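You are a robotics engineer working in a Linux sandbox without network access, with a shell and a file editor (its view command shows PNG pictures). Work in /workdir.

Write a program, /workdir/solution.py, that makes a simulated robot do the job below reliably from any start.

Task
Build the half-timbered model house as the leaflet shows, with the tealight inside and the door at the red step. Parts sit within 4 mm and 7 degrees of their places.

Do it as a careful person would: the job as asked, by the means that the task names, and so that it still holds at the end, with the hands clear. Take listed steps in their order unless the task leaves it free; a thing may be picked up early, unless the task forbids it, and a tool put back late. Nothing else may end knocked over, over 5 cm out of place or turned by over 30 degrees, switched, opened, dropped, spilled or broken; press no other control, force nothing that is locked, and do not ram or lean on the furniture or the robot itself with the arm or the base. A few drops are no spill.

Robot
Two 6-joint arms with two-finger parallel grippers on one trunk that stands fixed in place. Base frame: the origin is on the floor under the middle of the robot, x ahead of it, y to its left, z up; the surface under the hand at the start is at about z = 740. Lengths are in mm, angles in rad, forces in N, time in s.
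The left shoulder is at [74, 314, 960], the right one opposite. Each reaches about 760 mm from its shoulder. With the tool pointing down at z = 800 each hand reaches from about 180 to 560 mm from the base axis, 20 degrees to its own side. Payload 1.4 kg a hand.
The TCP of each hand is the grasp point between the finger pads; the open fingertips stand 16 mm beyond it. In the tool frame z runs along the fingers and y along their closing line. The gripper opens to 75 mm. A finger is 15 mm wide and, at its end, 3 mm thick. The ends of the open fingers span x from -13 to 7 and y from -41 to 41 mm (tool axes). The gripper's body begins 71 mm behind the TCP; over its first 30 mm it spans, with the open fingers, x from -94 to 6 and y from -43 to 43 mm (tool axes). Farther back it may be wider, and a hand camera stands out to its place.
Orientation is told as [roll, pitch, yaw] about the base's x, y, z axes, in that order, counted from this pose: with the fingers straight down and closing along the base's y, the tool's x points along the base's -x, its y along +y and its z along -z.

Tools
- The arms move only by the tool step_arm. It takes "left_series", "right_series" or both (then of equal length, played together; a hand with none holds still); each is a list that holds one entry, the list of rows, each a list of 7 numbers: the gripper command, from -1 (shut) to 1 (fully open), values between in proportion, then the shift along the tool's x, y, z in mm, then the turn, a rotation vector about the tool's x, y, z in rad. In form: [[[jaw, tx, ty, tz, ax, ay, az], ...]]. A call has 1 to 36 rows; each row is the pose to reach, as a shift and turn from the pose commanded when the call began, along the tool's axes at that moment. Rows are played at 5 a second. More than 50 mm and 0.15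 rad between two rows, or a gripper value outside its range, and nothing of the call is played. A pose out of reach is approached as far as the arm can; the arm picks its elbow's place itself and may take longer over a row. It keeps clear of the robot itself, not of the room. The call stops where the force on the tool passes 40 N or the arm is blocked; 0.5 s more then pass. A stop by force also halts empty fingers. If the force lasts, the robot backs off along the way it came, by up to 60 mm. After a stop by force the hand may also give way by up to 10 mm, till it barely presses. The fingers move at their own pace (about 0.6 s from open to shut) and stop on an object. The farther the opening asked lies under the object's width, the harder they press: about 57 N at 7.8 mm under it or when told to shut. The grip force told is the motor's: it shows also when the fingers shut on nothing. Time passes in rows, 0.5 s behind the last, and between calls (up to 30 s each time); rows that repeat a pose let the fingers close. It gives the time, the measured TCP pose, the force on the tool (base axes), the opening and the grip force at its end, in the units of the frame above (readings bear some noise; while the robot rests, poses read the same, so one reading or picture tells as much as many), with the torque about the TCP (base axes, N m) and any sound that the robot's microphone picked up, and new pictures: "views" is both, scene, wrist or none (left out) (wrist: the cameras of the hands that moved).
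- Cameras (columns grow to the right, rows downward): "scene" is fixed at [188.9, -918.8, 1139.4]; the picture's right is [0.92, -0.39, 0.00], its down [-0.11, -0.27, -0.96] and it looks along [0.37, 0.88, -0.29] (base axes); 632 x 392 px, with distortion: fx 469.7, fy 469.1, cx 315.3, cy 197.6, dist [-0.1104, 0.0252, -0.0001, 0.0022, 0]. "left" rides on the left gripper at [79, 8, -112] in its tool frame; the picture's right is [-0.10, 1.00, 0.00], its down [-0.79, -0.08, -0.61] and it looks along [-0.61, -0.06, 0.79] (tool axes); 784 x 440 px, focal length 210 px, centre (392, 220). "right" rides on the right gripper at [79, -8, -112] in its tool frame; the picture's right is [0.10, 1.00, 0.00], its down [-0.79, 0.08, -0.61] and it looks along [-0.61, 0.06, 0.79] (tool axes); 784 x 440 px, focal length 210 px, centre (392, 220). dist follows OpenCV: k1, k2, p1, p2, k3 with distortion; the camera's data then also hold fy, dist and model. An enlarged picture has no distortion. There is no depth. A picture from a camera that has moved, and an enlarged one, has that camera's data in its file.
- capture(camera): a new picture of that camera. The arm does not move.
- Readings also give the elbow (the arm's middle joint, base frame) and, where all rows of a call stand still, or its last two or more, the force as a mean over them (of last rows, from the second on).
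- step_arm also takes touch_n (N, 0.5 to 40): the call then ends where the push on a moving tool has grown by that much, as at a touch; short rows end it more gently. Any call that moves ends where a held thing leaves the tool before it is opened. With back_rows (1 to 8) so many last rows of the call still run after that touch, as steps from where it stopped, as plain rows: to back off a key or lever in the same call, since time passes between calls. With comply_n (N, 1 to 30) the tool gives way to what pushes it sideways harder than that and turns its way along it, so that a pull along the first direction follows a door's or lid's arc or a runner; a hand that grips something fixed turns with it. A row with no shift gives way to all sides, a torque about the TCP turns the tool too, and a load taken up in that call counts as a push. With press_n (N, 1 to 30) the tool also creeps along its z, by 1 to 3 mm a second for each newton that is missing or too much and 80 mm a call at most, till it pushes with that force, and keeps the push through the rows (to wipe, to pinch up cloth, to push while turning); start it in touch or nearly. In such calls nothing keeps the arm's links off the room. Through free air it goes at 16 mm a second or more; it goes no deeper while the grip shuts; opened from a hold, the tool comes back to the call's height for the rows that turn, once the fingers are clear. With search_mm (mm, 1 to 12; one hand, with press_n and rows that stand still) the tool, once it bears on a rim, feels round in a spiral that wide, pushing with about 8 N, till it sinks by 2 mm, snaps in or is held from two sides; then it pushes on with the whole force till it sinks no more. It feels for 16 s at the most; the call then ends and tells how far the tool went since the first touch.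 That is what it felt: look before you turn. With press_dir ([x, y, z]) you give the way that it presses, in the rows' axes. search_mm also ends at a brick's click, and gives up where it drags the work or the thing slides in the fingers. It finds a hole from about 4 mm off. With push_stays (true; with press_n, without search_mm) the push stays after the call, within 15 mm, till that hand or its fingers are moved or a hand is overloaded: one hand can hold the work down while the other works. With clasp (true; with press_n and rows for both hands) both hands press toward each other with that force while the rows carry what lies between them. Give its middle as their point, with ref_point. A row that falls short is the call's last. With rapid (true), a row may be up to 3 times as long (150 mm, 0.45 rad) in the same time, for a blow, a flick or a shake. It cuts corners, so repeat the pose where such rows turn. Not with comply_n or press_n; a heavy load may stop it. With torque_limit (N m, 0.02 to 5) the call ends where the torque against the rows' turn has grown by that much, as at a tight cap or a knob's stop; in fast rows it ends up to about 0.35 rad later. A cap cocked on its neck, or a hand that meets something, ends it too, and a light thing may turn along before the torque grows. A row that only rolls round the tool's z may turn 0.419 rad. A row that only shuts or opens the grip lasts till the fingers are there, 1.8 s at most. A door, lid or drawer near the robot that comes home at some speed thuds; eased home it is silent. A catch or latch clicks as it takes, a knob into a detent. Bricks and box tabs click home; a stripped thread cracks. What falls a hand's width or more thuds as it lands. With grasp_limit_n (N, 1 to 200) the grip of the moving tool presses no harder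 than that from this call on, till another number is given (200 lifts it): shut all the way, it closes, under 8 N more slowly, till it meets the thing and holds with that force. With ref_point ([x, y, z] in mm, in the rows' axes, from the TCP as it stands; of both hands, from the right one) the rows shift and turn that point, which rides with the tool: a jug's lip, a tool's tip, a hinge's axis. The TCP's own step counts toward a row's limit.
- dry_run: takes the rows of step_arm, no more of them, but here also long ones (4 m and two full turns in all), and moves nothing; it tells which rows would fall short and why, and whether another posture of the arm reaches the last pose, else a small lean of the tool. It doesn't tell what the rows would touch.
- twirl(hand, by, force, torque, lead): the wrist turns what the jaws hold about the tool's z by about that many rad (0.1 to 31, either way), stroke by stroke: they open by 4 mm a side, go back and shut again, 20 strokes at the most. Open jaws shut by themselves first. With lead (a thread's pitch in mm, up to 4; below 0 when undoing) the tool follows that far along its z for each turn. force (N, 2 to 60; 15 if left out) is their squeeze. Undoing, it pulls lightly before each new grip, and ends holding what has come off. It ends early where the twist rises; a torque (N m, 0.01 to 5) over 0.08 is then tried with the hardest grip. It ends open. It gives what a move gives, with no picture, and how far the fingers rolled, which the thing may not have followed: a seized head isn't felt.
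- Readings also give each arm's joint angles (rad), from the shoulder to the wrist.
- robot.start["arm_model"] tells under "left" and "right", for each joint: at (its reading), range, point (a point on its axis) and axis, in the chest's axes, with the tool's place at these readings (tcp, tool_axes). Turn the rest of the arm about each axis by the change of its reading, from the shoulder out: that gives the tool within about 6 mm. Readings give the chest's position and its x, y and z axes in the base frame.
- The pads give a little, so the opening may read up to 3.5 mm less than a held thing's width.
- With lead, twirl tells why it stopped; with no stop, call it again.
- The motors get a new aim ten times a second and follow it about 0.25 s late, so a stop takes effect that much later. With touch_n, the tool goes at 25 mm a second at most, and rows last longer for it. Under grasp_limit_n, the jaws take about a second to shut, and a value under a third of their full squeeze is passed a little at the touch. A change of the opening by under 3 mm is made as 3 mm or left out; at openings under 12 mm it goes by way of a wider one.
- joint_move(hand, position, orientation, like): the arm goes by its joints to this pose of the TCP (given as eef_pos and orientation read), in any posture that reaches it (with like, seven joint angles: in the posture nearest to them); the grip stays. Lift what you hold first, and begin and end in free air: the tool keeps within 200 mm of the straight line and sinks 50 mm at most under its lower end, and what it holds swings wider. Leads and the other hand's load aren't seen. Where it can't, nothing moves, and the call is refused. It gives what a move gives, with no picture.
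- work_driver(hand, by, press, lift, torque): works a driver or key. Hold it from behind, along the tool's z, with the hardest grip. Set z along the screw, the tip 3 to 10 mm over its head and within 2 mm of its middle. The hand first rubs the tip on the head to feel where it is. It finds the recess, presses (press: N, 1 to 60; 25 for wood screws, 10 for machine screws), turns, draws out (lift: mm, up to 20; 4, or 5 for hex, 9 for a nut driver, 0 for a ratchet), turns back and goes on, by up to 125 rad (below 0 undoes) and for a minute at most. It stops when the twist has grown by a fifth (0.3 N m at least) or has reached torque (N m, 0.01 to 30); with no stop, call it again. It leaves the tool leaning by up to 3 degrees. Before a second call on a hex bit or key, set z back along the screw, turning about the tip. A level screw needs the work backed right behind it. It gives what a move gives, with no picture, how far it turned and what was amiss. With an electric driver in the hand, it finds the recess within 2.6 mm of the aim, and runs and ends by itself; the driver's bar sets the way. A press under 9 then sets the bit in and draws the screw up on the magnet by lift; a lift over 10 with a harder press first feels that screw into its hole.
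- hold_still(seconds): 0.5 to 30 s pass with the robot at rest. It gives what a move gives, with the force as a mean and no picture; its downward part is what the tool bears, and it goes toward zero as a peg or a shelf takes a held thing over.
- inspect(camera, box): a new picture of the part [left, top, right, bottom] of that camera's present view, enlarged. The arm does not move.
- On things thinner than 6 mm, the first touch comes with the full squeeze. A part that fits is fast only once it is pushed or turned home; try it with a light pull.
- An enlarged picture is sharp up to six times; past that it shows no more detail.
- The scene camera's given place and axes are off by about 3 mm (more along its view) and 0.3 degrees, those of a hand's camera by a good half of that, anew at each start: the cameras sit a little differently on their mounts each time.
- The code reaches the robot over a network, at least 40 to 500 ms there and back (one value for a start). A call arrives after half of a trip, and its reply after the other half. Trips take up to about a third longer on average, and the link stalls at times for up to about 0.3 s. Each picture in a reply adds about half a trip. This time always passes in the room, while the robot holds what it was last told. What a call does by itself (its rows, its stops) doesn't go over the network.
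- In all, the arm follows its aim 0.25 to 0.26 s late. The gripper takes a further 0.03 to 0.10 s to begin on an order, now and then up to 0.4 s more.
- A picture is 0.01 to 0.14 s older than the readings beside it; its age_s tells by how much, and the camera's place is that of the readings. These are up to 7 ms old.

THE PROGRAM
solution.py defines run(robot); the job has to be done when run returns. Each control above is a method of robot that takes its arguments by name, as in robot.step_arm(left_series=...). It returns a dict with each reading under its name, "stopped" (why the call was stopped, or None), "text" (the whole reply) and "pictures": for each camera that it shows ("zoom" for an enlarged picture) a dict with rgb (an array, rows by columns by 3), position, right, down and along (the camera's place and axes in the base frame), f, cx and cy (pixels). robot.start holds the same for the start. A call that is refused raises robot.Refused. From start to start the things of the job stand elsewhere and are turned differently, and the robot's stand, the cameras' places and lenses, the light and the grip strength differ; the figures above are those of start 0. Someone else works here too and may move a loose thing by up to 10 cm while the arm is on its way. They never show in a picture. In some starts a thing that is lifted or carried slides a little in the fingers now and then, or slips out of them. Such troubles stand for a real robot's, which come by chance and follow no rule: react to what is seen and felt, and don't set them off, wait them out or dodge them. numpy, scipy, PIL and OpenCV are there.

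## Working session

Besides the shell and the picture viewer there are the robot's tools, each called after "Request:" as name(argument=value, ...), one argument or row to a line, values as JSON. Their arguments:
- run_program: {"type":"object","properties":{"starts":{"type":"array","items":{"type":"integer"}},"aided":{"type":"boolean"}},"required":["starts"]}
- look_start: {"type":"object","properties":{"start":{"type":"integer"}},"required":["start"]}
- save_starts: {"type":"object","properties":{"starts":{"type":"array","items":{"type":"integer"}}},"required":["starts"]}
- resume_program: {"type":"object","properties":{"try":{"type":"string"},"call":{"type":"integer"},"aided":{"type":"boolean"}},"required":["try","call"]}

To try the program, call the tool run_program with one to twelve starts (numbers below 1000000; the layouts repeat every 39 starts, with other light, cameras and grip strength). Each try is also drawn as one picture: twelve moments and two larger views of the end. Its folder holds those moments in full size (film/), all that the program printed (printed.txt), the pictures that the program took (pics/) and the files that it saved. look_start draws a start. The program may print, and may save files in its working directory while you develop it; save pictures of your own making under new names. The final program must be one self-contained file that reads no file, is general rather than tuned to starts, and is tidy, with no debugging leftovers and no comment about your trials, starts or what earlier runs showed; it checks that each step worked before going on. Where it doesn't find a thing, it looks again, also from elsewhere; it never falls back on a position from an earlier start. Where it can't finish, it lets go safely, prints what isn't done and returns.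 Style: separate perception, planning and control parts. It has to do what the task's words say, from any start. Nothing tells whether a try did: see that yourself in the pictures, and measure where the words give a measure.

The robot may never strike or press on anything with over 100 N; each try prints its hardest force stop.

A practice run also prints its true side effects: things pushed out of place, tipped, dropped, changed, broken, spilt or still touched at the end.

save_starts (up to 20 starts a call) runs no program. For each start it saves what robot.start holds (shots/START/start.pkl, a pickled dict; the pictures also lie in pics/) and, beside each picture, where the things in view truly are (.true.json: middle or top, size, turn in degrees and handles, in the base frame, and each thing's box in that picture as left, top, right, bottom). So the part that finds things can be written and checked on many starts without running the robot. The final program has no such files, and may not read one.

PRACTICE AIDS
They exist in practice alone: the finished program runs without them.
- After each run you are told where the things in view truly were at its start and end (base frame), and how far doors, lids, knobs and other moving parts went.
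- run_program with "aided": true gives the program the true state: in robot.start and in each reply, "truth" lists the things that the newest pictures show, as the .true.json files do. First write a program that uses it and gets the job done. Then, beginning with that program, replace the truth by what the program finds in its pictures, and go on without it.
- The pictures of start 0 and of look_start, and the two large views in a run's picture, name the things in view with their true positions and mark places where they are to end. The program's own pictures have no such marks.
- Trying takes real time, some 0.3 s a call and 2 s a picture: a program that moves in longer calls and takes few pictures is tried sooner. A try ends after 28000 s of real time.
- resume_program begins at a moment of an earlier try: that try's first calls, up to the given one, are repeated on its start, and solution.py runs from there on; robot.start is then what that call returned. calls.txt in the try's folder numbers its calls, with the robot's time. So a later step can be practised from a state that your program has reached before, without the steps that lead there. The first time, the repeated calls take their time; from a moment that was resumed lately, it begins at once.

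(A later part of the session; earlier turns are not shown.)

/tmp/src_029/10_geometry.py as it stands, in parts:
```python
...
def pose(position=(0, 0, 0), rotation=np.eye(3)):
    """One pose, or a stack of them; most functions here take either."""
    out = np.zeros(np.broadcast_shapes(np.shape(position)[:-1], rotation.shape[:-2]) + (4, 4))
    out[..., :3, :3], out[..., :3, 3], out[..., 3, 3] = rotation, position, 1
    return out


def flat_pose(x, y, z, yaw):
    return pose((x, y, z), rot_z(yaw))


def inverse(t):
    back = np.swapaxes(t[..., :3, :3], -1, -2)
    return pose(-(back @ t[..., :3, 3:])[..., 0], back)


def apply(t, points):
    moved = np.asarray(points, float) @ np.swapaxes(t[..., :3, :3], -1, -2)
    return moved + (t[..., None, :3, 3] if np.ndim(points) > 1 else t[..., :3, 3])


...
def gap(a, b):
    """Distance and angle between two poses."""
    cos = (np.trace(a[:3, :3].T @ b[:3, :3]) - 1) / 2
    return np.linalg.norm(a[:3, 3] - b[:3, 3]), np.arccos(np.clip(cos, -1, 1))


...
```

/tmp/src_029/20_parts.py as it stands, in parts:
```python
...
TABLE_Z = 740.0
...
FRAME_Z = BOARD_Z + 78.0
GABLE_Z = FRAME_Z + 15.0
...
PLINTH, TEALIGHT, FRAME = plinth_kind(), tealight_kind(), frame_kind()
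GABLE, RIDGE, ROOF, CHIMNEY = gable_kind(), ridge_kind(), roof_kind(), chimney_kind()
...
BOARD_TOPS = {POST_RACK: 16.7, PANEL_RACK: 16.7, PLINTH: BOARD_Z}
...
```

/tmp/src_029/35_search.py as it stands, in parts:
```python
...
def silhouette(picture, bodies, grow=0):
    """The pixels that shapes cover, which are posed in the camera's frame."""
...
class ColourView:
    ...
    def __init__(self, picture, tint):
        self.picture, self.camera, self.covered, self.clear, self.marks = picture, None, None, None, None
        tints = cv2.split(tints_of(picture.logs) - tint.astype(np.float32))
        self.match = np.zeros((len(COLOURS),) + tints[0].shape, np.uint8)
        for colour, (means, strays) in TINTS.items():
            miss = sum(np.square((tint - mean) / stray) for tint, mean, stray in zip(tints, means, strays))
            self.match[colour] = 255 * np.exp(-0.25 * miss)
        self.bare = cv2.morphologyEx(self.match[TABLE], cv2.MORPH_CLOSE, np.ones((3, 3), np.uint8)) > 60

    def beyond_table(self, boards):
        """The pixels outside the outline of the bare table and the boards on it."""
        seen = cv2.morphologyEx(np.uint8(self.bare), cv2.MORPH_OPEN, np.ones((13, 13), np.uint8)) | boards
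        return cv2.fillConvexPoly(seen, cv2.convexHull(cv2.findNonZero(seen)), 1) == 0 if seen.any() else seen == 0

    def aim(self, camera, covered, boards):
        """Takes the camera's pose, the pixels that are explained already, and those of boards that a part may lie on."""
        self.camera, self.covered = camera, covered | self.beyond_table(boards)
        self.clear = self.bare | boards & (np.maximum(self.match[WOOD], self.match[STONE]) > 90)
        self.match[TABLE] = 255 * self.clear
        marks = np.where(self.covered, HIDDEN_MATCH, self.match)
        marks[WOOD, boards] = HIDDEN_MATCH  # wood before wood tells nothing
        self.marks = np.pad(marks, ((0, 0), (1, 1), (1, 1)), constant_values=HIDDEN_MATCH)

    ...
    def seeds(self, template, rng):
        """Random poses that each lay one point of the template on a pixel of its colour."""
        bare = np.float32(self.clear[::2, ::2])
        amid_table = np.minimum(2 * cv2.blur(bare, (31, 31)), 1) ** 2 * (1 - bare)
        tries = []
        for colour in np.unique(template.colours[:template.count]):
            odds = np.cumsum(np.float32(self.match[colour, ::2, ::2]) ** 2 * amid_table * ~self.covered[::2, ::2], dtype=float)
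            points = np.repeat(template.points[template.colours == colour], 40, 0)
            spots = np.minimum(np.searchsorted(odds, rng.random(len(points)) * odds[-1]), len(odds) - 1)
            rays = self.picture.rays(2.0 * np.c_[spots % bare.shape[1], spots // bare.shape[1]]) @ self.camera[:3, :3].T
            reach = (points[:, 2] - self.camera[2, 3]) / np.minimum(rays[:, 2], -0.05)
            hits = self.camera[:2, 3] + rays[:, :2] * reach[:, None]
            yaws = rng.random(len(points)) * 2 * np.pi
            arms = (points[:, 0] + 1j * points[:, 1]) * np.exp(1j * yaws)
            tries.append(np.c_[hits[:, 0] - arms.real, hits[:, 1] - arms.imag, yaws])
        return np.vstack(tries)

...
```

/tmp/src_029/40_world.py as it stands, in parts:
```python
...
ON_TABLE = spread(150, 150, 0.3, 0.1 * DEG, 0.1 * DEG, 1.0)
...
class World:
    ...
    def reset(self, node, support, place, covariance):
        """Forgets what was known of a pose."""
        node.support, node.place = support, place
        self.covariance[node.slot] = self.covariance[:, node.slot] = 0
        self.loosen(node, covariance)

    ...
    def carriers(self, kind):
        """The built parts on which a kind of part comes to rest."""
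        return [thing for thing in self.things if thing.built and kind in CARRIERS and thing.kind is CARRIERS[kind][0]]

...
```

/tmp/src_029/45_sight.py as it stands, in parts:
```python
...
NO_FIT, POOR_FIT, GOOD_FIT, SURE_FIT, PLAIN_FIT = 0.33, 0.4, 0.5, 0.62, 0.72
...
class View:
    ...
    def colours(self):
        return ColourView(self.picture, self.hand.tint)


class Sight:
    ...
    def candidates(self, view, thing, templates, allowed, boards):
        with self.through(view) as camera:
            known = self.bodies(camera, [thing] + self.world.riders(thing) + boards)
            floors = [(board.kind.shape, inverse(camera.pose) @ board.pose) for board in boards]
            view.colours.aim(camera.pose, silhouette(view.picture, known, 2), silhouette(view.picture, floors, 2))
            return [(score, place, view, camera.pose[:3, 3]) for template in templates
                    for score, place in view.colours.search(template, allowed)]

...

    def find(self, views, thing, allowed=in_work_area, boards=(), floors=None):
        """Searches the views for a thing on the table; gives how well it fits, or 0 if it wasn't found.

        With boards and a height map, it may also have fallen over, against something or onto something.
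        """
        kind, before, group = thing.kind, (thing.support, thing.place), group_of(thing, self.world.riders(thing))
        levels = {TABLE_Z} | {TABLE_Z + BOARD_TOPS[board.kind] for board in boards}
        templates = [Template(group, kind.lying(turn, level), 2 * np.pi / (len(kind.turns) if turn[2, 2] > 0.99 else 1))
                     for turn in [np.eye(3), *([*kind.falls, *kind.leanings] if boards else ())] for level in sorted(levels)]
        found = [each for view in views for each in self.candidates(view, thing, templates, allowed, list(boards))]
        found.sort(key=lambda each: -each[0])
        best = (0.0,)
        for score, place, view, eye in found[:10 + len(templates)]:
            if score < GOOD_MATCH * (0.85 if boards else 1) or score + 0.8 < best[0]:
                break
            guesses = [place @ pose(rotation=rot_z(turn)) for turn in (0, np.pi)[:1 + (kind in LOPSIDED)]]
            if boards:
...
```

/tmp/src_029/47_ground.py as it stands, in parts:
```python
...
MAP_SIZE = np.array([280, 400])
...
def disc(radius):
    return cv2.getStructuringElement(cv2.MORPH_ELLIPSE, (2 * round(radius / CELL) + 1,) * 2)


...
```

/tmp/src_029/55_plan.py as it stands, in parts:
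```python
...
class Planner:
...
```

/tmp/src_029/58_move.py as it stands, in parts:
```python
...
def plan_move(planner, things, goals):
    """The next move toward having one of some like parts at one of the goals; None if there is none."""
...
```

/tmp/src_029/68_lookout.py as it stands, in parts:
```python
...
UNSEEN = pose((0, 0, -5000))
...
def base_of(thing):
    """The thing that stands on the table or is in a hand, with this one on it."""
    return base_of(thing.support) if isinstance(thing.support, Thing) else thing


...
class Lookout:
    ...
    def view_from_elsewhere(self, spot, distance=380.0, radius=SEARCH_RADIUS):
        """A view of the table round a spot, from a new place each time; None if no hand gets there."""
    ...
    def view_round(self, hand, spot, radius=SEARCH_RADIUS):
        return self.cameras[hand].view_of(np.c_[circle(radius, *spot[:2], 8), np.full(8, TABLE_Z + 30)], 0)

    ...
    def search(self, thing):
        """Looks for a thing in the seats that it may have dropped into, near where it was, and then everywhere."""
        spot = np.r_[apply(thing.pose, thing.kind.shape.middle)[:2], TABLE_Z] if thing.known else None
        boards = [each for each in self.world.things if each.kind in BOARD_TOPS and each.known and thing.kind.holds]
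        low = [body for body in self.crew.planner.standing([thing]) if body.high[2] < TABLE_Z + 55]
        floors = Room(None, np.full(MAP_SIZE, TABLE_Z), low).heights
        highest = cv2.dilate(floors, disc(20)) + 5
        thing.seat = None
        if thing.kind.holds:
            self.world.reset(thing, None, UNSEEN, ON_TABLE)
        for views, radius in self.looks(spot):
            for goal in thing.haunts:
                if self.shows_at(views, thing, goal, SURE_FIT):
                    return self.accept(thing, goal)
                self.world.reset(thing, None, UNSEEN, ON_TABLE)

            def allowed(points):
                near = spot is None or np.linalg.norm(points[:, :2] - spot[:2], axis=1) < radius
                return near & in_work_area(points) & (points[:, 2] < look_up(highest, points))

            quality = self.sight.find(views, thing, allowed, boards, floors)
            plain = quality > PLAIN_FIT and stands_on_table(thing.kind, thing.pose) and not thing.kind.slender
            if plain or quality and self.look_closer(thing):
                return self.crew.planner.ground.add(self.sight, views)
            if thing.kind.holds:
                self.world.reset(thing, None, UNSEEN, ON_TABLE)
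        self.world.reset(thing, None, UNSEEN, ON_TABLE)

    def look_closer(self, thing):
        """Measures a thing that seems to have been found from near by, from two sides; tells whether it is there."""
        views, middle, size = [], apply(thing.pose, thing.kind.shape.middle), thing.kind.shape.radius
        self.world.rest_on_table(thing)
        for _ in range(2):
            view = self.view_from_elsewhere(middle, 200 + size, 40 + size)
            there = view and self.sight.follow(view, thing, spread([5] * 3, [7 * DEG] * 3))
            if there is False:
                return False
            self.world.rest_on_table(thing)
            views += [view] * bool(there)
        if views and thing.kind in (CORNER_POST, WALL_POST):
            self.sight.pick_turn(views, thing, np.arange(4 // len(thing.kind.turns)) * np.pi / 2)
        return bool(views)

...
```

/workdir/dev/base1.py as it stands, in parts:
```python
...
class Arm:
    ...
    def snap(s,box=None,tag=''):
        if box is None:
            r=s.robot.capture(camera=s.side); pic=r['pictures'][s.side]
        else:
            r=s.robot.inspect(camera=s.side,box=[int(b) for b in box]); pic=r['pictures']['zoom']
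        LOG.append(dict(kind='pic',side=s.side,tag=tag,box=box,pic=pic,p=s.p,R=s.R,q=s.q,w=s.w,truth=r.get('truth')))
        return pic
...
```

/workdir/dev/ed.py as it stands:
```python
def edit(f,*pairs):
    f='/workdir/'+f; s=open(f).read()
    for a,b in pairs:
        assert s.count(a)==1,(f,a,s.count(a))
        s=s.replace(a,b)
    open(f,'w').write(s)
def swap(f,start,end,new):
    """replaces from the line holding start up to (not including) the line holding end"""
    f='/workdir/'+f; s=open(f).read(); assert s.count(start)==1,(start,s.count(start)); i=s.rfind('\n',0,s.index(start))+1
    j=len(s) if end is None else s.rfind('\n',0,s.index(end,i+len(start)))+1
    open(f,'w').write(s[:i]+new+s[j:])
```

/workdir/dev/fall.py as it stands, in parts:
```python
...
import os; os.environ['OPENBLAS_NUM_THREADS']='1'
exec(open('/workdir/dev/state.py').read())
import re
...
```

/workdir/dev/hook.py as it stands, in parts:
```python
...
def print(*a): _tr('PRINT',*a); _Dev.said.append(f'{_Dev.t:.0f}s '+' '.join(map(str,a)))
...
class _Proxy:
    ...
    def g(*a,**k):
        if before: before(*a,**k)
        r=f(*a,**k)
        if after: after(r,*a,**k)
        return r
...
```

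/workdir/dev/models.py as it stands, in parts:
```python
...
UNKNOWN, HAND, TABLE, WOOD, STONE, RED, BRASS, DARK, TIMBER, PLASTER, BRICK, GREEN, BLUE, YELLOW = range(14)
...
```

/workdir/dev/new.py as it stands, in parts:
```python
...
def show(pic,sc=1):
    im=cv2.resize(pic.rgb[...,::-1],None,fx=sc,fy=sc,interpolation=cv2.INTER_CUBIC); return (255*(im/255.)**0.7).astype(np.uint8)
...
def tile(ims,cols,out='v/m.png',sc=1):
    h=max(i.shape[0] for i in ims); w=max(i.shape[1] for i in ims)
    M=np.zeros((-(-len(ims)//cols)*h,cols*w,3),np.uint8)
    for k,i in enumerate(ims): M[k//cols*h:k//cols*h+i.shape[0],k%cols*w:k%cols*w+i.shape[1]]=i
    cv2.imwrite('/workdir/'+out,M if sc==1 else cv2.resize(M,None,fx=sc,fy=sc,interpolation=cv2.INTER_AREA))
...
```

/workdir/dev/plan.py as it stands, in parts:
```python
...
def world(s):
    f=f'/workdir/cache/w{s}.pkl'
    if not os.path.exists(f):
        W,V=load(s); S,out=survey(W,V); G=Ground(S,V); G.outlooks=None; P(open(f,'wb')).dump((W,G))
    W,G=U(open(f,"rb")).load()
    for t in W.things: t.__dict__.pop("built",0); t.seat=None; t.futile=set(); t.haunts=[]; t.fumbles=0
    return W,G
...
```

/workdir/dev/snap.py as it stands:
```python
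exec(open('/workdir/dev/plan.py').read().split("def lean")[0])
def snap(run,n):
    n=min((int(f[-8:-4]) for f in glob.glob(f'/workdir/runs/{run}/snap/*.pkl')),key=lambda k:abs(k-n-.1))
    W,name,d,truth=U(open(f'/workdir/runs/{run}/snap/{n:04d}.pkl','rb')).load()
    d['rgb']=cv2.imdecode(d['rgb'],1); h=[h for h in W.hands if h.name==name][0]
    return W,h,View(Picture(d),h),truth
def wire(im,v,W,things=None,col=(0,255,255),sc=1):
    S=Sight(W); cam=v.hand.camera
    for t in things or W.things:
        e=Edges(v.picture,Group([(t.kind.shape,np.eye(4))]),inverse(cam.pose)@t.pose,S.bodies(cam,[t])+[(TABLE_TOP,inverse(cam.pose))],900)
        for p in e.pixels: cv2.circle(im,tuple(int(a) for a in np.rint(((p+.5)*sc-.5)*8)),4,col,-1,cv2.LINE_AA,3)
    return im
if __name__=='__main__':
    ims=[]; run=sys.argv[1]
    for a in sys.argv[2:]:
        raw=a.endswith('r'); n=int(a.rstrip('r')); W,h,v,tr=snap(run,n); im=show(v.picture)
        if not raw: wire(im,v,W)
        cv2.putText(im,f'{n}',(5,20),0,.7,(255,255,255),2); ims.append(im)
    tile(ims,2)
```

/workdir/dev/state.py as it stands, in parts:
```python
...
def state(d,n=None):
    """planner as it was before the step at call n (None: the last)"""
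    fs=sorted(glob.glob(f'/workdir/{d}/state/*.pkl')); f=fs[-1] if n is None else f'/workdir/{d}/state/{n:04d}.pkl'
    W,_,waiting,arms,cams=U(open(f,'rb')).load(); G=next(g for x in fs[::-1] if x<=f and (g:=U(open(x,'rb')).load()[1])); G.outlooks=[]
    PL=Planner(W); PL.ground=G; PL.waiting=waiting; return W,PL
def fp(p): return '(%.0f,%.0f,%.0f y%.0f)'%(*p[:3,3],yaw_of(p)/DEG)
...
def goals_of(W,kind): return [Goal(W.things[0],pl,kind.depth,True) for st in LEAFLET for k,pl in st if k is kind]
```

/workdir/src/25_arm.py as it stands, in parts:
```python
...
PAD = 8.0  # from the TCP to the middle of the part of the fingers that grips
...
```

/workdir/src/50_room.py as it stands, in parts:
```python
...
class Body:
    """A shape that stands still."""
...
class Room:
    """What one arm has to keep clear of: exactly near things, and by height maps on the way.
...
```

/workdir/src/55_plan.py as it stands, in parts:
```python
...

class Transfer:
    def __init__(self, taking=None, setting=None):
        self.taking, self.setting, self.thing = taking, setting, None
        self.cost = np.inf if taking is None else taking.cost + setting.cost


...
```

```bash
cd /workdir && cat > /tmp/e2.py <<'EOF'
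exec(open('/workdir/dev/ed.py').read())
edit('src/35_search.py',
('self.picture, self.camera, self.covered, self.clear, self.marks = picture, None, None, None, None',
 'self.picture, self.camera, self.covered, self.promise, self.marks = picture, None, None, None, None'),
('''    def aim(self, camera, covered, boards):
        """Takes the camera's pose, the pixels that are explained already, and those of boards that a part may lie on."""
        self.camera, self.covered = camera, covered | self.beyond_table(boards)
        self.clear = self.bare | boards & (np.maximum(self.match[WOOD], self.match[STONE]) > 90)
        self.match[TABLE] = 255 * self.clear
''','''    def aim(self, camera, covered, boards, house):
        """Takes the camera's pose, the pixels that are explained already, and those of boards or walls that a part may lie on."""
        self.camera, self.covered = camera, covered | self.beyond_table(boards | house)
        clear = self.bare | boards & (np.maximum(self.match[WOOD], self.match[STONE]) > 90)
        bare = np.float32(clear[::2, ::2])
        amid_table = np.minimum(2 * cv2.blur(bare, (31, 31)), 1) ** 2 * (1 - bare)
        self.promise = np.maximum(amid_table, house[::2, ::2]) * ~self.covered[::2, ::2]
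        self.match[TABLE] = 255 * (clear | house)
'''),
('''        bare = np.float32(self.clear[::2, ::2])
        amid_table = np.minimum(2 * cv2.blur(bare, (31, 31)), 1) ** 2 * (1 - bare)
        tries = []
''','''        tries, width = [], self.promise.shape[1]
'''),
('''** 2 * amid_table * ~self.covered[::2, ::2], dtype=float)''','''** 2 * self.promise, dtype=float)'''),
('''np.c_[spots % bare.shape[1], spots // bare.shape[1]]''','''np.c_[spots % width, spots // width]'''))
edit('src/45_sight.py',
('''            floors = [(board.kind.shape, inverse(camera.pose) @ board.pose) for board in boards]
            view.colours.aim(camera.pose, silhouette(view.picture, known, 2), silhouette(view.picture, floors, 2))
''','''            plain, house = ([(each.kind.shape, inverse(camera.pose) @ each.pose) for each in boards if each.built is built]
                            for built in (False, True))
            view.colours.aim(camera.pose, *(silhouette(view.picture, bodies, 2) for bodies in (known, plain, house)))
'''),
('''    def find(self, views, thing, allowed=in_work_area, boards=(), floors=None):
        """Searches the views for a thing on the table; gives how well it fits, or 0 if it wasn't found.

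        With boards and a height map, it may also have fallen over, against something or onto something.
        """
''','''    def find(self, views, thing, allowed=in_work_area, boards=(), floors=None, levels=(TABLE_Z,)):
        """Searches the views for a thing on the table; gives how well it fits, or 0 if it wasn't found.

        With boards, a height map and its levels, it may also have fallen over, against something or onto something.
        """
'''),
('''        levels = {TABLE_Z} | {TABLE_Z + BOARD_TOPS[board.kind] for board in boards}
''',''),
('for level in sorted(levels)]','for level in levels]'))
edit('src/68_lookout.py',
('''np.full(8, TABLE_Z + 30)], 0)''','''np.full(8, max(spot[2], TABLE_Z + 30))], 0)'''),
('''        highest = cv2.dilate(floors, disc(20)) + 5
''','''        levels = sorted({TABLE_Z} | {TABLE_Z + BOARD_TOPS[board.kind] for board in boards})
        highest = cv2.dilate(floors, disc(20)) + 5
'''),
('self.sight.find(views, thing, allowed, boards, floors)','self.sight.find(views, thing, allowed, boards, floors, levels)'),
('''                self.world.reset(thing, None, UNSEEN, ON_TABLE)
        self.world.reset(thing, None, UNSEEN, ON_TABLE)

''','''                self.world.reset(thing, None, UNSEEN, ON_TABLE)
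        if not self.search_house_top(thing):
            self.world.reset(thing, None, UNSEEN, ON_TABLE)

    def search_house_top(self, thing):
        """Looks for a gable or the ridge beam on the timber frame; tells whether it is there."""
        frames = self.world.carriers(GABLE)
        if not frames or not thing.kind.fallen_holds:
            return False
        top = apply(frames[0].pose, (0, 0, GABLE_Z - FRAME_Z))
        house = [each for each in self.world.things if each.known and each is not thing and base_of(each) is base_of(frames[0])
                 and each.pose[2, 3] < top[2] - 5]
        floors = Room(None, np.full(MAP_SIZE, TABLE_Z), [Body(each.kind.hull, each.pose) for each in house]).heights

        def allowed(points):
            return (np.abs(apply(inverse(frames[0].pose), points)[:, :2]) < FRAME.hull.high[:2]).all(1)

        for _ in range(3):
            view = self.view_from_elsewhere(top, 300, 130)
            if view and self.sight.find([view], thing, allowed, house, floors, [top[2]]) > SURE_FIT and self.look_closer(thing):
                return True
            self.world.reset(thing, None, UNSEEN, ON_TABLE)
        return False

'''))
EOF
cp -r src /tmp/src_030pre; python3 /tmp/e2.py && ./build.sh dev/hook.py; grep -n "colours\.\|\.aim(\|\.covered\|\.clear" src/*.py dev/hook.py | grep -v "^src/35"; cat src/47_ground.py; cat dev/hook.py | grep -n "find\|search"
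```

```text
src/45_sight.py:121:            view.colours.aim(camera.pose, *(silhouette(view.picture, bodies, 2) for bodies in (known, plain, house)))
src/45_sight.py:123:                    for score, place in view.colours.search(template, allowed)]
src/47_ground.py:59:            either = cv2.morphologyEx(np.uint8(view.colours.bare | known), cv2.MORPH_OPEN, np.ones((7, 7), np.uint8))
src/56_shove.py:265:        if move := planner.clearing(each, [lane]) or plan_fetch(planner, each):
src/57_site.py:69:        transfer = free_cost < cost and planner.clearing(in_the_way[0], kept_free)
# ======================================================================
# Perception: where the table is, and what stands on it apart from the kit
# ======================================================================

CELL = 5.0
MAP_LOW = np.array([-300.0, -1000.0])
MAP_SIZE = np.array([280, 400])
MAP_POINTS = MAP_LOW + CELL * (np.stack(np.indices(MAP_SIZE), -1) + 0.5)
FAR_SIDE = 680.0  # beyond this, what isn't seen to be clear counts as taken


def cells_of(points):
    return np.clip(((points[..., :2] - MAP_LOW) / CELL).astype(int), 0, MAP_SIZE - 1)


def look_up(field, points):
    cells = cells_of(points)
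    return field[cells[..., 0], cells[..., 1]]


def disc(radius):
    return cv2.getStructuringElement(cv2.MORPH_ELLIPSE, (2 * round(radius / CELL) + 1,) * 2)


def distance_within(mask):
    """How far each cell of a mask lies from the nearest one outside it."""
    return CELL * cv2.distanceTransform(np.uint8(mask), cv2.DIST_L2, 5)


class Ground:
    """The table's outline, and the heights that foreign things on it may have."""

    def __init__(self, sight, views):
        self.outlooks, self.inland, self.heights = [], None, None
        self.add(sight, views)

    def add(self, sight, views):
        self.outlooks += [self.outlook(sight, view) for view in views]
        clear = self.seen_through(MAP_POINTS, TABLE_Z)
        _, patches, stats, _ = cv2.connectedComponentsWithStats(cv2.erode(np.uint8(clear), disc(15)))
        table = np.argwhere(np.isin(patches, 1 + np.flatnonzero(stats[1:, 4] > 0.2 * stats[1:, 4].max())))
        outline = cv2.fillConvexPoly(np.zeros(MAP_SIZE, np.uint8), cv2.convexHull(np.int32(table[:, ::-1])), 1)
        self.inland = distance_within(outline)

        foreign = ~clear & ((outline > 0) | (MAP_POINTS[..., 0] > FAR_SIDE))
        foreign = cv2.morphologyEx(np.uint8(foreign), cv2.MORPH_OPEN, disc(10)) > 0
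        heights = np.minimum(30 + 2.5 * distance_within(foreign), 350)[foreign]
        for level in np.arange(15, 350, 15):
            heights[self.seen_through(MAP_POINTS[foreign], TABLE_Z + level) & (heights > level)] = level
        self.heights = np.full(MAP_SIZE, TABLE_Z, np.float32)
        self.heights[foreign] += heights

    @staticmethod
    def outlook(sight, view):
        """The pixels that show bare table or a known thing."""
        with sight.through(view) as camera:
            hands = sight.bodies(camera, sight.world.things)
            known = silhouette(view.picture, sight.bodies(camera), 6)
            either = cv2.morphologyEx(np.uint8(view.colours.bare | known), cv2.MORPH_OPEN, np.ones((7, 7), np.uint8))
            lens = Lens(view.picture.f, view.picture.centre, view.picture.size)
            return lens, inverse(camera.pose), (either > 0) & ~silhouette(view.picture, hands, 8)

    def seen_through(self, positions, height):
        free = np.zeros(positions.shape[:-1], bool)
        for lens, back, open_pixels in self.outlooks:
            pixels = lens.project(apply(back, np.insert(positions, 2, height, -1)))
            inside = lens.shows(pixels, 0)
            columns, rows = np.rint(pixels[inside]).astype(int).T
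            free[inside] |= open_pixels[rows, columns]
        return free
66:_wrap(Lookout,'search',before=lambda l,t,*a:_tr('SEARCH',t.kind.name,_f(t.pose)),after=lambda r,l,t,*a:_tr('FOUND',t.kind.name,_f(t.pose),'up',_v(t.pose[2,:3])))
```

```bash
cd /workdir && cat > /tmp/t75.py <<'EOF'
exec(open('/workdir/dev/state.py').read())
run=sys.argv[1]; kind=globals()[sys.argv[2]]; ims=[]
for n in map(int,sys.argv[3:]):
    W,h,v,tr=snap(run,n); S=Sight(W); PL=Planner(W)
    ts=[t for t in W.things if t.kind is kind and not t.built]
    t=min(ts,key=lambda t:t.known) if ts else [t for t in W.things if t.kind is kind][0]
    W.reset(t,None,UNSEEN,ON_TABLE); t.seat=None
    frames=W.carriers(GABLE)
    top = apply(frames[0].pose, (0, 0, GABLE_Z - FRAME_Z))
    house = [each for each in W.things if each.known and each is not t and base_of(each) is base_of(frames[0]) and each.pose[2, 3] < top[2] - 5]
    floors = Room(None, np.full(MAP_SIZE, TABLE_Z), [Body(each.kind.hull, each.pose) for each in house]).heights
    al=lambda points:(np.abs(apply(inverse(frames[0].pose), points)[:, :2]) < FRAME.hull.high[:2]).all(1)
    t0=time.time(); q=S.find([v],t,al,house,floors,[top[2]])
    print(n,h.name,'q%.2f'%q,fp(t.pose),apply(t.pose,kind.shape.middle).round(0),t.pose[2,:3].round(2),'%.1fs'%(time.time()-t0))
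    im=show(v.picture)
    if q: wire(im,v,W,[t])
    cv2.putText(im,f'{n}',(5,20),0,.7,(255,255,255),2); ims.append(im)
tile(ims[:6],2)
EOF
python3 /tmp/t75.py 029_start207 GABLE 528 529 530 531 533 535 537
```

```text
528 right q0.84 (342,52,859 y79) [343.  51. 896.] [0.02 0.01 1.  ] 0.7s
529 left q0.72 (343,49,858 y-102) [343.  50. 895.] [ 0.01 -0.01  1.  ] 4.7s
530 left q0.00 (0,0,-5000 y0) [    0.     0. -4963.] [0. 0. 1.] 4.8s
531 right q0.84 (314,-86,868 y78) [322. -50. 865.] [-1.    0.01 -0.09] 0.3s
533 right q0.80 (314,-86,870 y79) [321. -50. 867.] [-1.    0.02 -0.08] 0.4s
535 right q0.87 (314,-84,870 y79) [322. -48. 867.] [-1.    0.01 -0.09] 0.3s
537 right q0.72 (308,-14,872 y-70) [323. -47. 880.] [-0.97 -0.07  0.22] 2.8s
```

View /workdir/v/m.png

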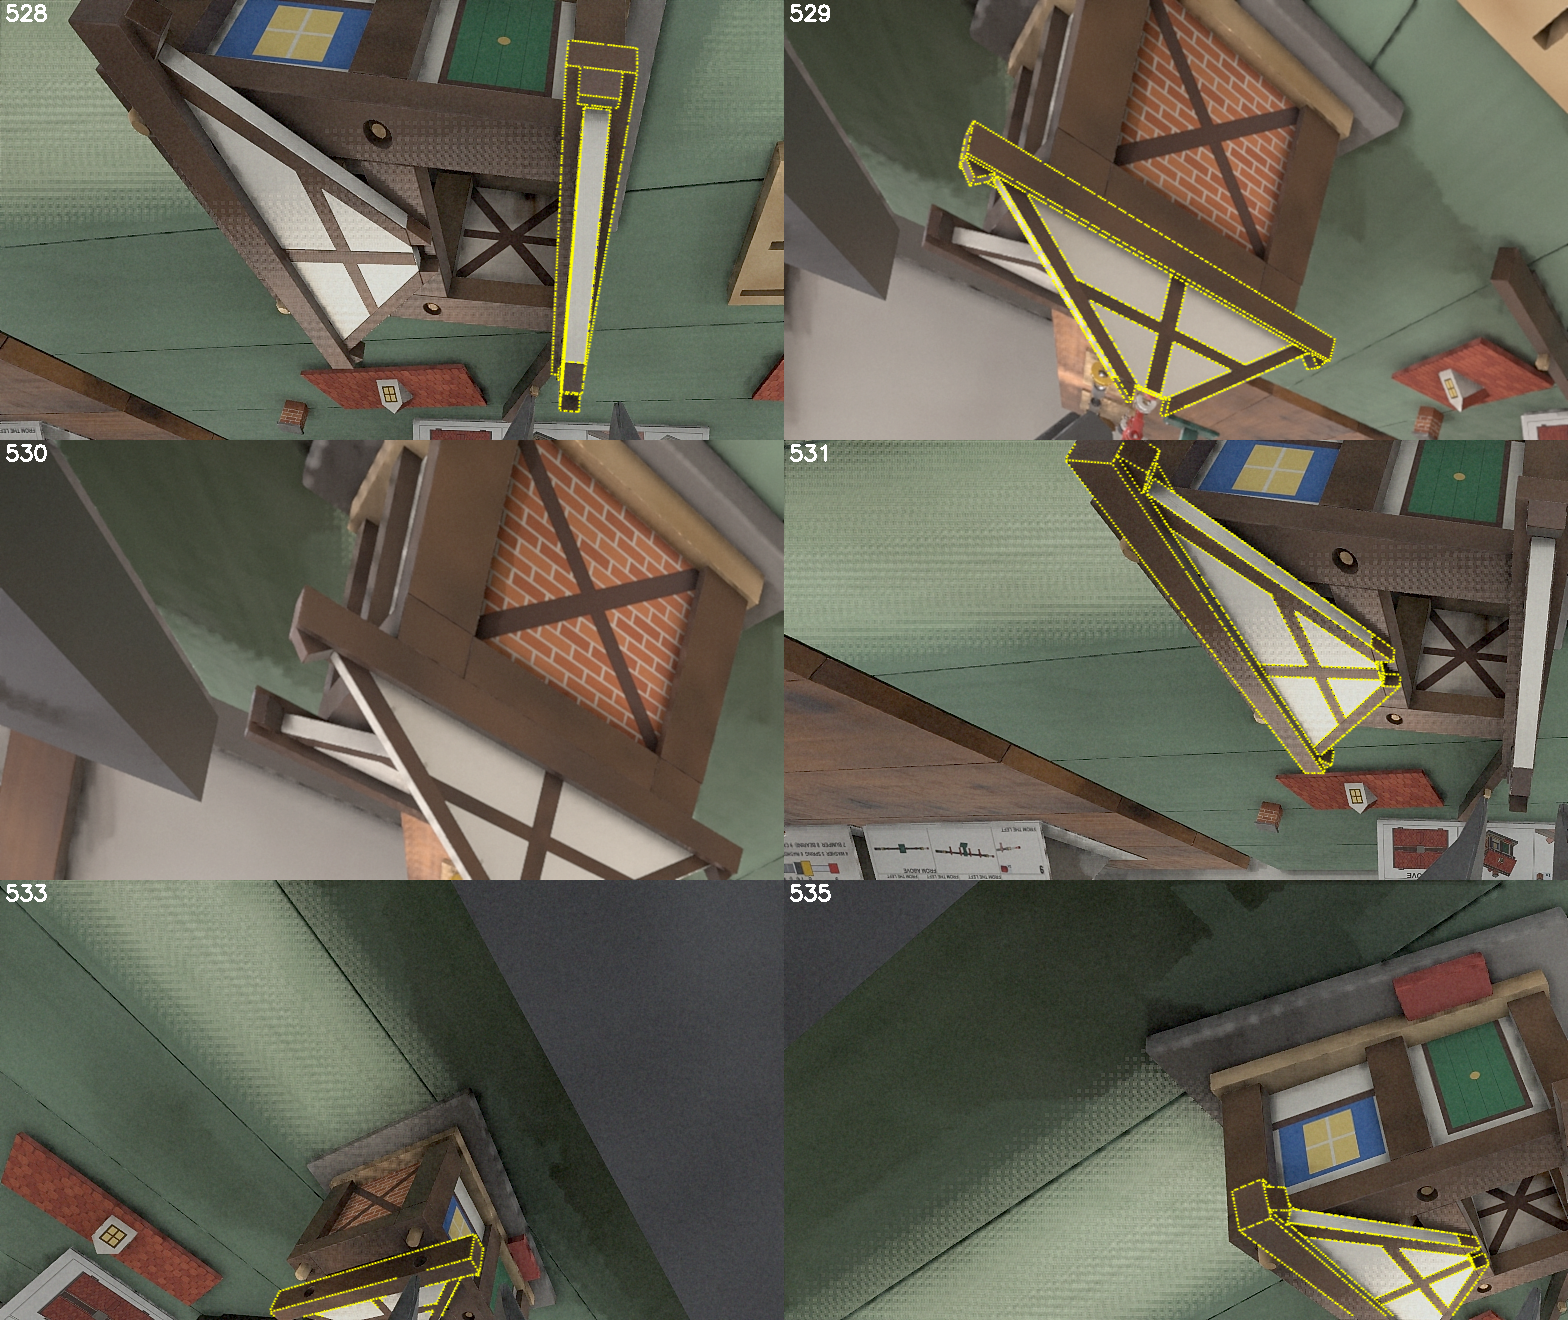

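```bash
cd /workdir && cat > /tmp/e3.py <<'EOF'
exec(open('/workdir/dev/ed.py').read())
swap('src/68_lookout.py','        for _ in range(3):\n            view = self.view_from_elsewhere(top','    def look_closer','''        views = [view for _ in range(2) if (view := self.view_from_elsewhere(top, 300, 130))]
        return self.sight.find(views, thing, allowed, house, floors, [top[2]]) > SURE_FIT and self.look_closer(thing)

''')
EOF
python3 /tmp/e3.py && ./build.sh dev/hook.py; ls runs/029_start207/state | tail -14 | tr '\n' ' '; cat > /tmp/t76.py <<'EOF'
exec(open('/workdir/dev/state.py').read())
W,h,v,tr=snap('029_start207',535); S=Sight(W)
t=[t for t in W.things if t.kind is GABLE and not t.built][0]
frames=W.carriers(GABLE); top = apply(frames[0].pose, (0, 0, GABLE_Z - FRAME_Z))
house = [each for each in W.things if each.known and each is not t and base_of(each) is base_of(frames[0]) and each.pose[2, 3] < top[2] - 5]
print(len(house))
floors = Room(None, np.full(MAP_SIZE, TABLE_Z), [Body(each.kind.hull, each.pose) for each in house]).heights
al=lambda points:(np.abs(apply(inverse(frames[0].pose), points)[:, :2]) < FRAME.hull.high[:2]).all(1)
print(S.find([v],t,al,house,floors,[top[2]])); rel=inverse(W.things[0].pose)@t.pose; print(rel.round(2))
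W,PL=state('runs/029_start207',557)
t=[t for t in W.things if t.kind is GABLE and not t.built][0]
P=W.things[0]; g=[g for g in goals_of(W,GABLE) if all(gap(g.place,e.seat.place)[0]>1 for e in W.things if e.built and e.kind is GABLE)]
rng=np.random.default_rng(0)
for k in range(int(sys.argv[1])):
    d=np.eye(4) if k==0 else flat_pose(-rng.uniform(0,20),rng.uniform(-15,15),0,rng.uniform(-.3,.3)) 
    if k>3: d=flat_pose(0,0,0,np.pi/2*(1 if k%2 else -1))@flat_pose(-30,0,0,0)
    W.reset(t,None,P.pose@d@rel,ON_TABLE); t0=time.time()
    m=plan_move(PL,[t],g)
    if isinstance(m,Handing): print(k,'Handing',m.picking.hand.name,'cost %.1f pick %.1f'%(m.cost,m.picking.cost),apply(m.picking.grip,(0,0,PAD)).round(0),'%.0fs'%(time.time()-t0))
    elif isinstance(m,Transfer): print(k,'Transfer',m.taking.hand.name,m.cost,fp(m.setting.goal.pose),m.setting.goal.pose[2,:3].round(2),'%.0fs'%(time.time()-t0))
    else: print(k,m,'%.0fs'%(time.time()-t0))
EOF
python3 /tmp/t76.py 6
```

```text
0484.pkl 0505.pkl 0529.pkl 0557.pkl 0579.pkl 0602.pkl 0623.pkl 0650.pkl 0677.pkl 0700.pkl 0726.pkl 0753.pkl 0777.pkl 0778.pkl 15
0.8655829033097857
[[  0.09  -0.    -1.    61.71]
 [ -0.    -1.     0.     0.21]
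 [ -1.     0.    -0.09 129.13]
 [  0.     0.     0.     1.  ]]
0 Handing right cost 5.5 pick 3.4 [-13.  45.   6.] 9s
1 Handing right cost 4.5 pick 3.2 [-13.  45.   6.] 8s
2 Handing right cost 5.0 pick 3.2 [-13.  45.   6.] 8s
3 Handing right cost 5.5 pick 3.2 [-13.  45.   6.] 9s
4 Handing right cost 5.3 pick 3.2 [-13. -45.   6.] 11s
5 Handing right cost 5.7 pick 4.0 [-15.  45.   6.] 12s
```

```bash
cd /workdir; ls dev; cat dev/hook.py; cat dev/resume*.py 2>/dev/null; cat build.sh
```

```text
all.sh
ba.py
base0.py
base1.py
calls.py
dabs.py
drags.py
ed.py
ends.py
exp_far.py
fall.py
first.py
geometry_old.py
handtest.py
hook.py
ins.sh
kin0.py
lastpics.py
lenient.py
lib.py
mock.py
models.py
multi.py
new.py
plan.py
q.py
seg.sh
shoves.py
shovestat.py
snap.py
stat.py
state.py
sum.py
surv.py
tru.py
truecheck.py
vision_old.py
# ---------------- development only: logging ----------------
import pickle as _pickle, time as _time, traceback as _tb, os as _os, builtins as _bi
class _P(_pickle.Pickler):
    def persistent_id(s,o): return o.name if isinstance(o,Kind) else '#'+o.__name__ if isinstance(o,type) and o.__module__==Kind.__module__ else None
class _Dev: t=0.0; n=0; pics=0; calls=[]; builder=None; out=None; snap=True; truth=None; said=[]
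def _tr(*a):
    _Dev.out.write(f'{_Dev.t:6.1f} c{_Dev.n:<4d}'+' '.join(str(x) for x in a)+'\n'); _Dev.out.flush()
def print(*a): _tr('PRINT',*a); _Dev.said.append(f'{_Dev.t:.0f}s '+' '.join(map(str,a)))
def _v(x,d=1): return '['+' '.join(f'{a:.{d}f}' for a in x)+']'
def _tw(T): t=pose_twist(T); return _v(t[:3])+_v(t[3:]/DEG)
def _f(p): return '(%.0f,%.0f,%.0f y%.0f)'%(*p[:3,3],yaw_of(p)/DEG)
class _Proxy:
    def __init__(s,r): s._r=r; s.start=r.start; s.Refused=r.Refused
    def __getattr__(s,name):
        def call(**k):
            try: r=getattr(s._r,name)(**k)
            except s.Refused as e: _tr('REFUSED',name,e); raise
            _Dev.n+=1; _Dev.t=r.get('time_s',_Dev.t)
            if r.get('truth'): _Dev.truth=r['truth']
            if r.get('stopped'): _tr('STOPPED',r['stopped'])
            snd=[l for l in r.get('text','').split('\n') if 'sound' in l.lower() or 'heard' in l.lower()]
            if snd: _tr('SOUND',snd)
            if name=='inspect': _Dev.last=r['pictures']['zoom']
            _Dev.calls.append(dict(n=_Dev.n,name=name,args=k,reply={a:b for a,b in r.items() if a!='pictures'}))
            return r
        return call
def _wrap(cls,name,before=None,after=None):
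    f=getattr(cls,name)
    def g(*a,**k):
        if before: before(*a,**k)
        r=f(*a,**k)
        if after: after(r,*a,**k)
        return r
    setattr(cls,name,g)
def _snap(v,c,box):
    _Dev.pics+=1
    if _Dev.snap:
        _os.makedirs('snap',exist_ok=True); d=dict(_Dev.last); d['rgb']=cv2.imencode('.png',d['rgb'],[cv2.IMWRITE_PNG_COMPRESSION,1])[1]
        with open(f'snap/{_Dev.n:04d}.pkl','wb') as f: _P(f).dump((c.world,c.hand.name,d,_Dev.truth))
    _tr('  view',c.hand.name,f'zoom {v.picture.f/210:.1f}')
_wrap(Camera,'view',after=_snap)
_wrap(Arm,'send',after=lambda r,a,*x,**k:_Dev.calls[-1].update(side=a.hand.name,command=joints_for(a.command,a.hand.side),read=a.hand.read_joints,true=a.hand.joints,sag=a.support))
def _fit(fit,s,v,t,cov=None,alone=False):
    if _Dev.job.planner.ground is not None:
        _tr(f'    fit {t.kind.name} q{fit.quality:.2f} n{fit.count}',_tw(inverse(t.pose)@v.hand.camera.pose@fit.place),'' if cov is None else 'wide','alone'*alone)
_wrap(Sight,'fit',after=_fit)
_wrap(World,'odds_of_move',after=lambda r,w,t,*a:r>30 and _tr(f'    ODDS {t.kind.name} {r:.0f}'))
_wrap(Arm,'settle',after=lambda r,a,tool,point=(0,0,0),*x,**k:_tr('  settle miss',_v(apply(a.hand.pose,point)-apply(tool,point)),_v(rot_log(a.hand.pose[:3,:3]@tool[:3,:3].T)/DEG),'sag',_v(a.support)))
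def _pressed(r,a,tools,force,point=(0,0,0)):
    rep=_Dev.calls[-1]['reply']; _Dev.calls[-1]['press']=force
    if not _Dev.job.crew.held(a.hand): _tr('  push',_v(force[-1]),'miss',_v(apply(a.hand.pose,point)-apply(tools[-1],point)),_v(rot_log(a.hand.pose[:3,:3]@tools[-1][:3,:3].T)/DEG,0),'F',rep[a.hand.name+'_force'])
_wrap(Arm,'press',after=_pressed)
_wrap(Insertion,'lower',after=lambda r,i,h,f=0:_tr('  press',len(h),f'to {h[-1]:.1f} f{f}',_tw(i.offset),'aim',_v(i.aside[:2]),_v(i.trim[:2]),'w',i.arm.hand.opening))
_wrap(Arm,'set_jaw',after=lambda r,a,o,**k:_tr('  jaw',f'{o:.0f} ->',a.hand.opening,'grip',_Dev.calls[-1]['reply'].get(a.hand.name+'_grasp_force')))
_wrap(Arm,'glide',after=lambda r,a,*t,**k:_tr('  glide miss',_v(a.hand.pose[:3,3]-t[-1][:3,3]),'w',a.hand.opening))
_wrap(Arm,'travel',after=lambda r,a,c,*x,**k:_tr('  travel',a.hand.name,len(c),_v(a.hand.pose[:3,3],0),'w',a.hand.opening))
_wrap(Room,'route',after=lambda r,*a:r[1]>0 and _tr('  ROUTE DIP %.0f'%r[1]))
_wrap(Job,'__init__',after=lambda r,b,robot:setattr(_Dev,'job',b))
def _dump(name):
    j=_Dev.job; g=j.planner.ground; o,g.outlooks=g.outlooks,[]
    with open(name,'wb') as f: _P(f).dump((j.world,g))
    g.outlooks=o
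def _surveyed(r,b):
    _tr('SURVEY',*[t.kind.name[:6]+_f(t.pose) for t in b.world.things if t.support is None]); _dump('world.pkl')
_wrap(Lookout,'survey',after=_surveyed)
_wrap(Lookout,'search',before=lambda l,t,*a:_tr('SEARCH',t.kind.name,_f(t.pose)),after=lambda r,l,t,*a:_tr('FOUND',t.kind.name,_f(t.pose),'up',_v(t.pose[2,:3])))
def _sh(b,s): _Dev.meant=s.thing.pose@s.path[-1]; _tr('SHOVE',s.thing.kind.name,s.hand.name,_f(s.thing.pose),'->',_f(_Dev.meant),f'lean {np.arccos(-s.tools[0][2,2])/DEG:.0f}')
_wrap(Builder,'shove',before=_sh,after=lambda r,b,s:_tr('SHOVED',_f(s.thing.pose),'off',_v((s.thing.pose-_Dev.meant)[:2,3],0),'%.0f'%(yaw_of(inverse(_Dev.meant)@s.thing.pose)/DEG)))
_wrap(Builder,'take',before=lambda b,t,k:_tr('TAKE',t.kind.name,k.hand.name,_f(t.pose),f'cost {k.cost:.1f} lean {np.arccos(-(t.pose@k.station)[2,2])/DEG:.0f} slack {gap(k.grip,k.station)[1]/DEG:.0f}','grip',_v(apply(k.grip,(0,0,PAD))),f'cpu {_time.process_time():.0f}'))
_wrap(Builder,'pass_on',before=lambda b,t,k:_tr('TAKE OVER',t.kind.name,k.hand.name,_f(k.held_out),f'cost {k.cost:.1f}','grip',_v(apply(k.grip,(0,0,PAD)))))
_wrap(Builder,'set_down',before=lambda b,t,s:_tr('SET',t.kind.name,_f(s.goal.pose),f'cost {s.cost:.1f} lean {np.arccos(-(s.goal.pose@inverse(t.place))[2,2])/DEG:.0f}','' if s.goal.final else 'REST'),after=lambda r,b,t,s:_tr('DONE',t.kind.name,_tw(inverse(s.goal.pose)@t.pose)))
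_wrap(Lookout,'sight_work',after=lambda r,b,h,t,g,*a:_tr('  work',_tw(inverse(b.world.seat_pose(t.kind,g))@t.pose),'seat',_v((inverse(g.pose)@b.world.seat_pose(t.kind,g))[:2,3]),'sd',_v(np.sqrt(np.diag(b.world.doubt(t,g.support)))*[1,1,1,57,57,57],2)))
def _state(j,*a):
    """the state before each move, for resume_program"""
    _os.makedirs('state',exist_ok=True); g=j.planner.ground; o,g.outlooks=g.outlooks,[]
    arms={h.name:{k:v for k,v in vars(a).items() if k not in('robot','world','hand')} for h,a in j.crew.arms.items()}
    cams={h.name:(c.mount,c.full.f,c.full.centre,c.full.size) for h,c in j.crew.cameras.items()}
    with open(f'state/{_Dev.n:04d}.pkl','wb') as f: _P(f).dump((j.world,g if _Dev.ground_saved!=len(o) else None,j.planner.waiting,arms,cams))
    _Dev.ground_saved=len(o); g.outlooks=o
_Dev.ground_saved=False
_wrap(Job,'attempt',before=_state)
_run=run
def run(robot):
    _Dev.out=open('trace.txt','w')
    try: _run(_Proxy(robot))
    except Exception: _tr(_tb.format_exc()); _Dev.said.append(_tb.format_exc()[-400:])
    finally:
        _pickle.dump(_Dev.calls,open('calls.pkl','wb'))
        _tr('END'); _bi.print(f'built {sum(t.built for t in _Dev.job.world.things)} t {_Dev.t:.0f} pics {_Dev.pics} cpu {_time.process_time():.0f}',' | '.join(_Dev.said).replace('Setback: the ','')[-330:])
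#!/bin/bash
# ./build.sh [extra dev files...]  -> solution.py
cd /workdir; : > solution.py; first=1
for f in src/*.py "$@"; do [ $first = 1 ] || printf '\n\n' >> solution.py; first=0; cat $f >> solution.py; done
python3 -m py_compile solution.py
```

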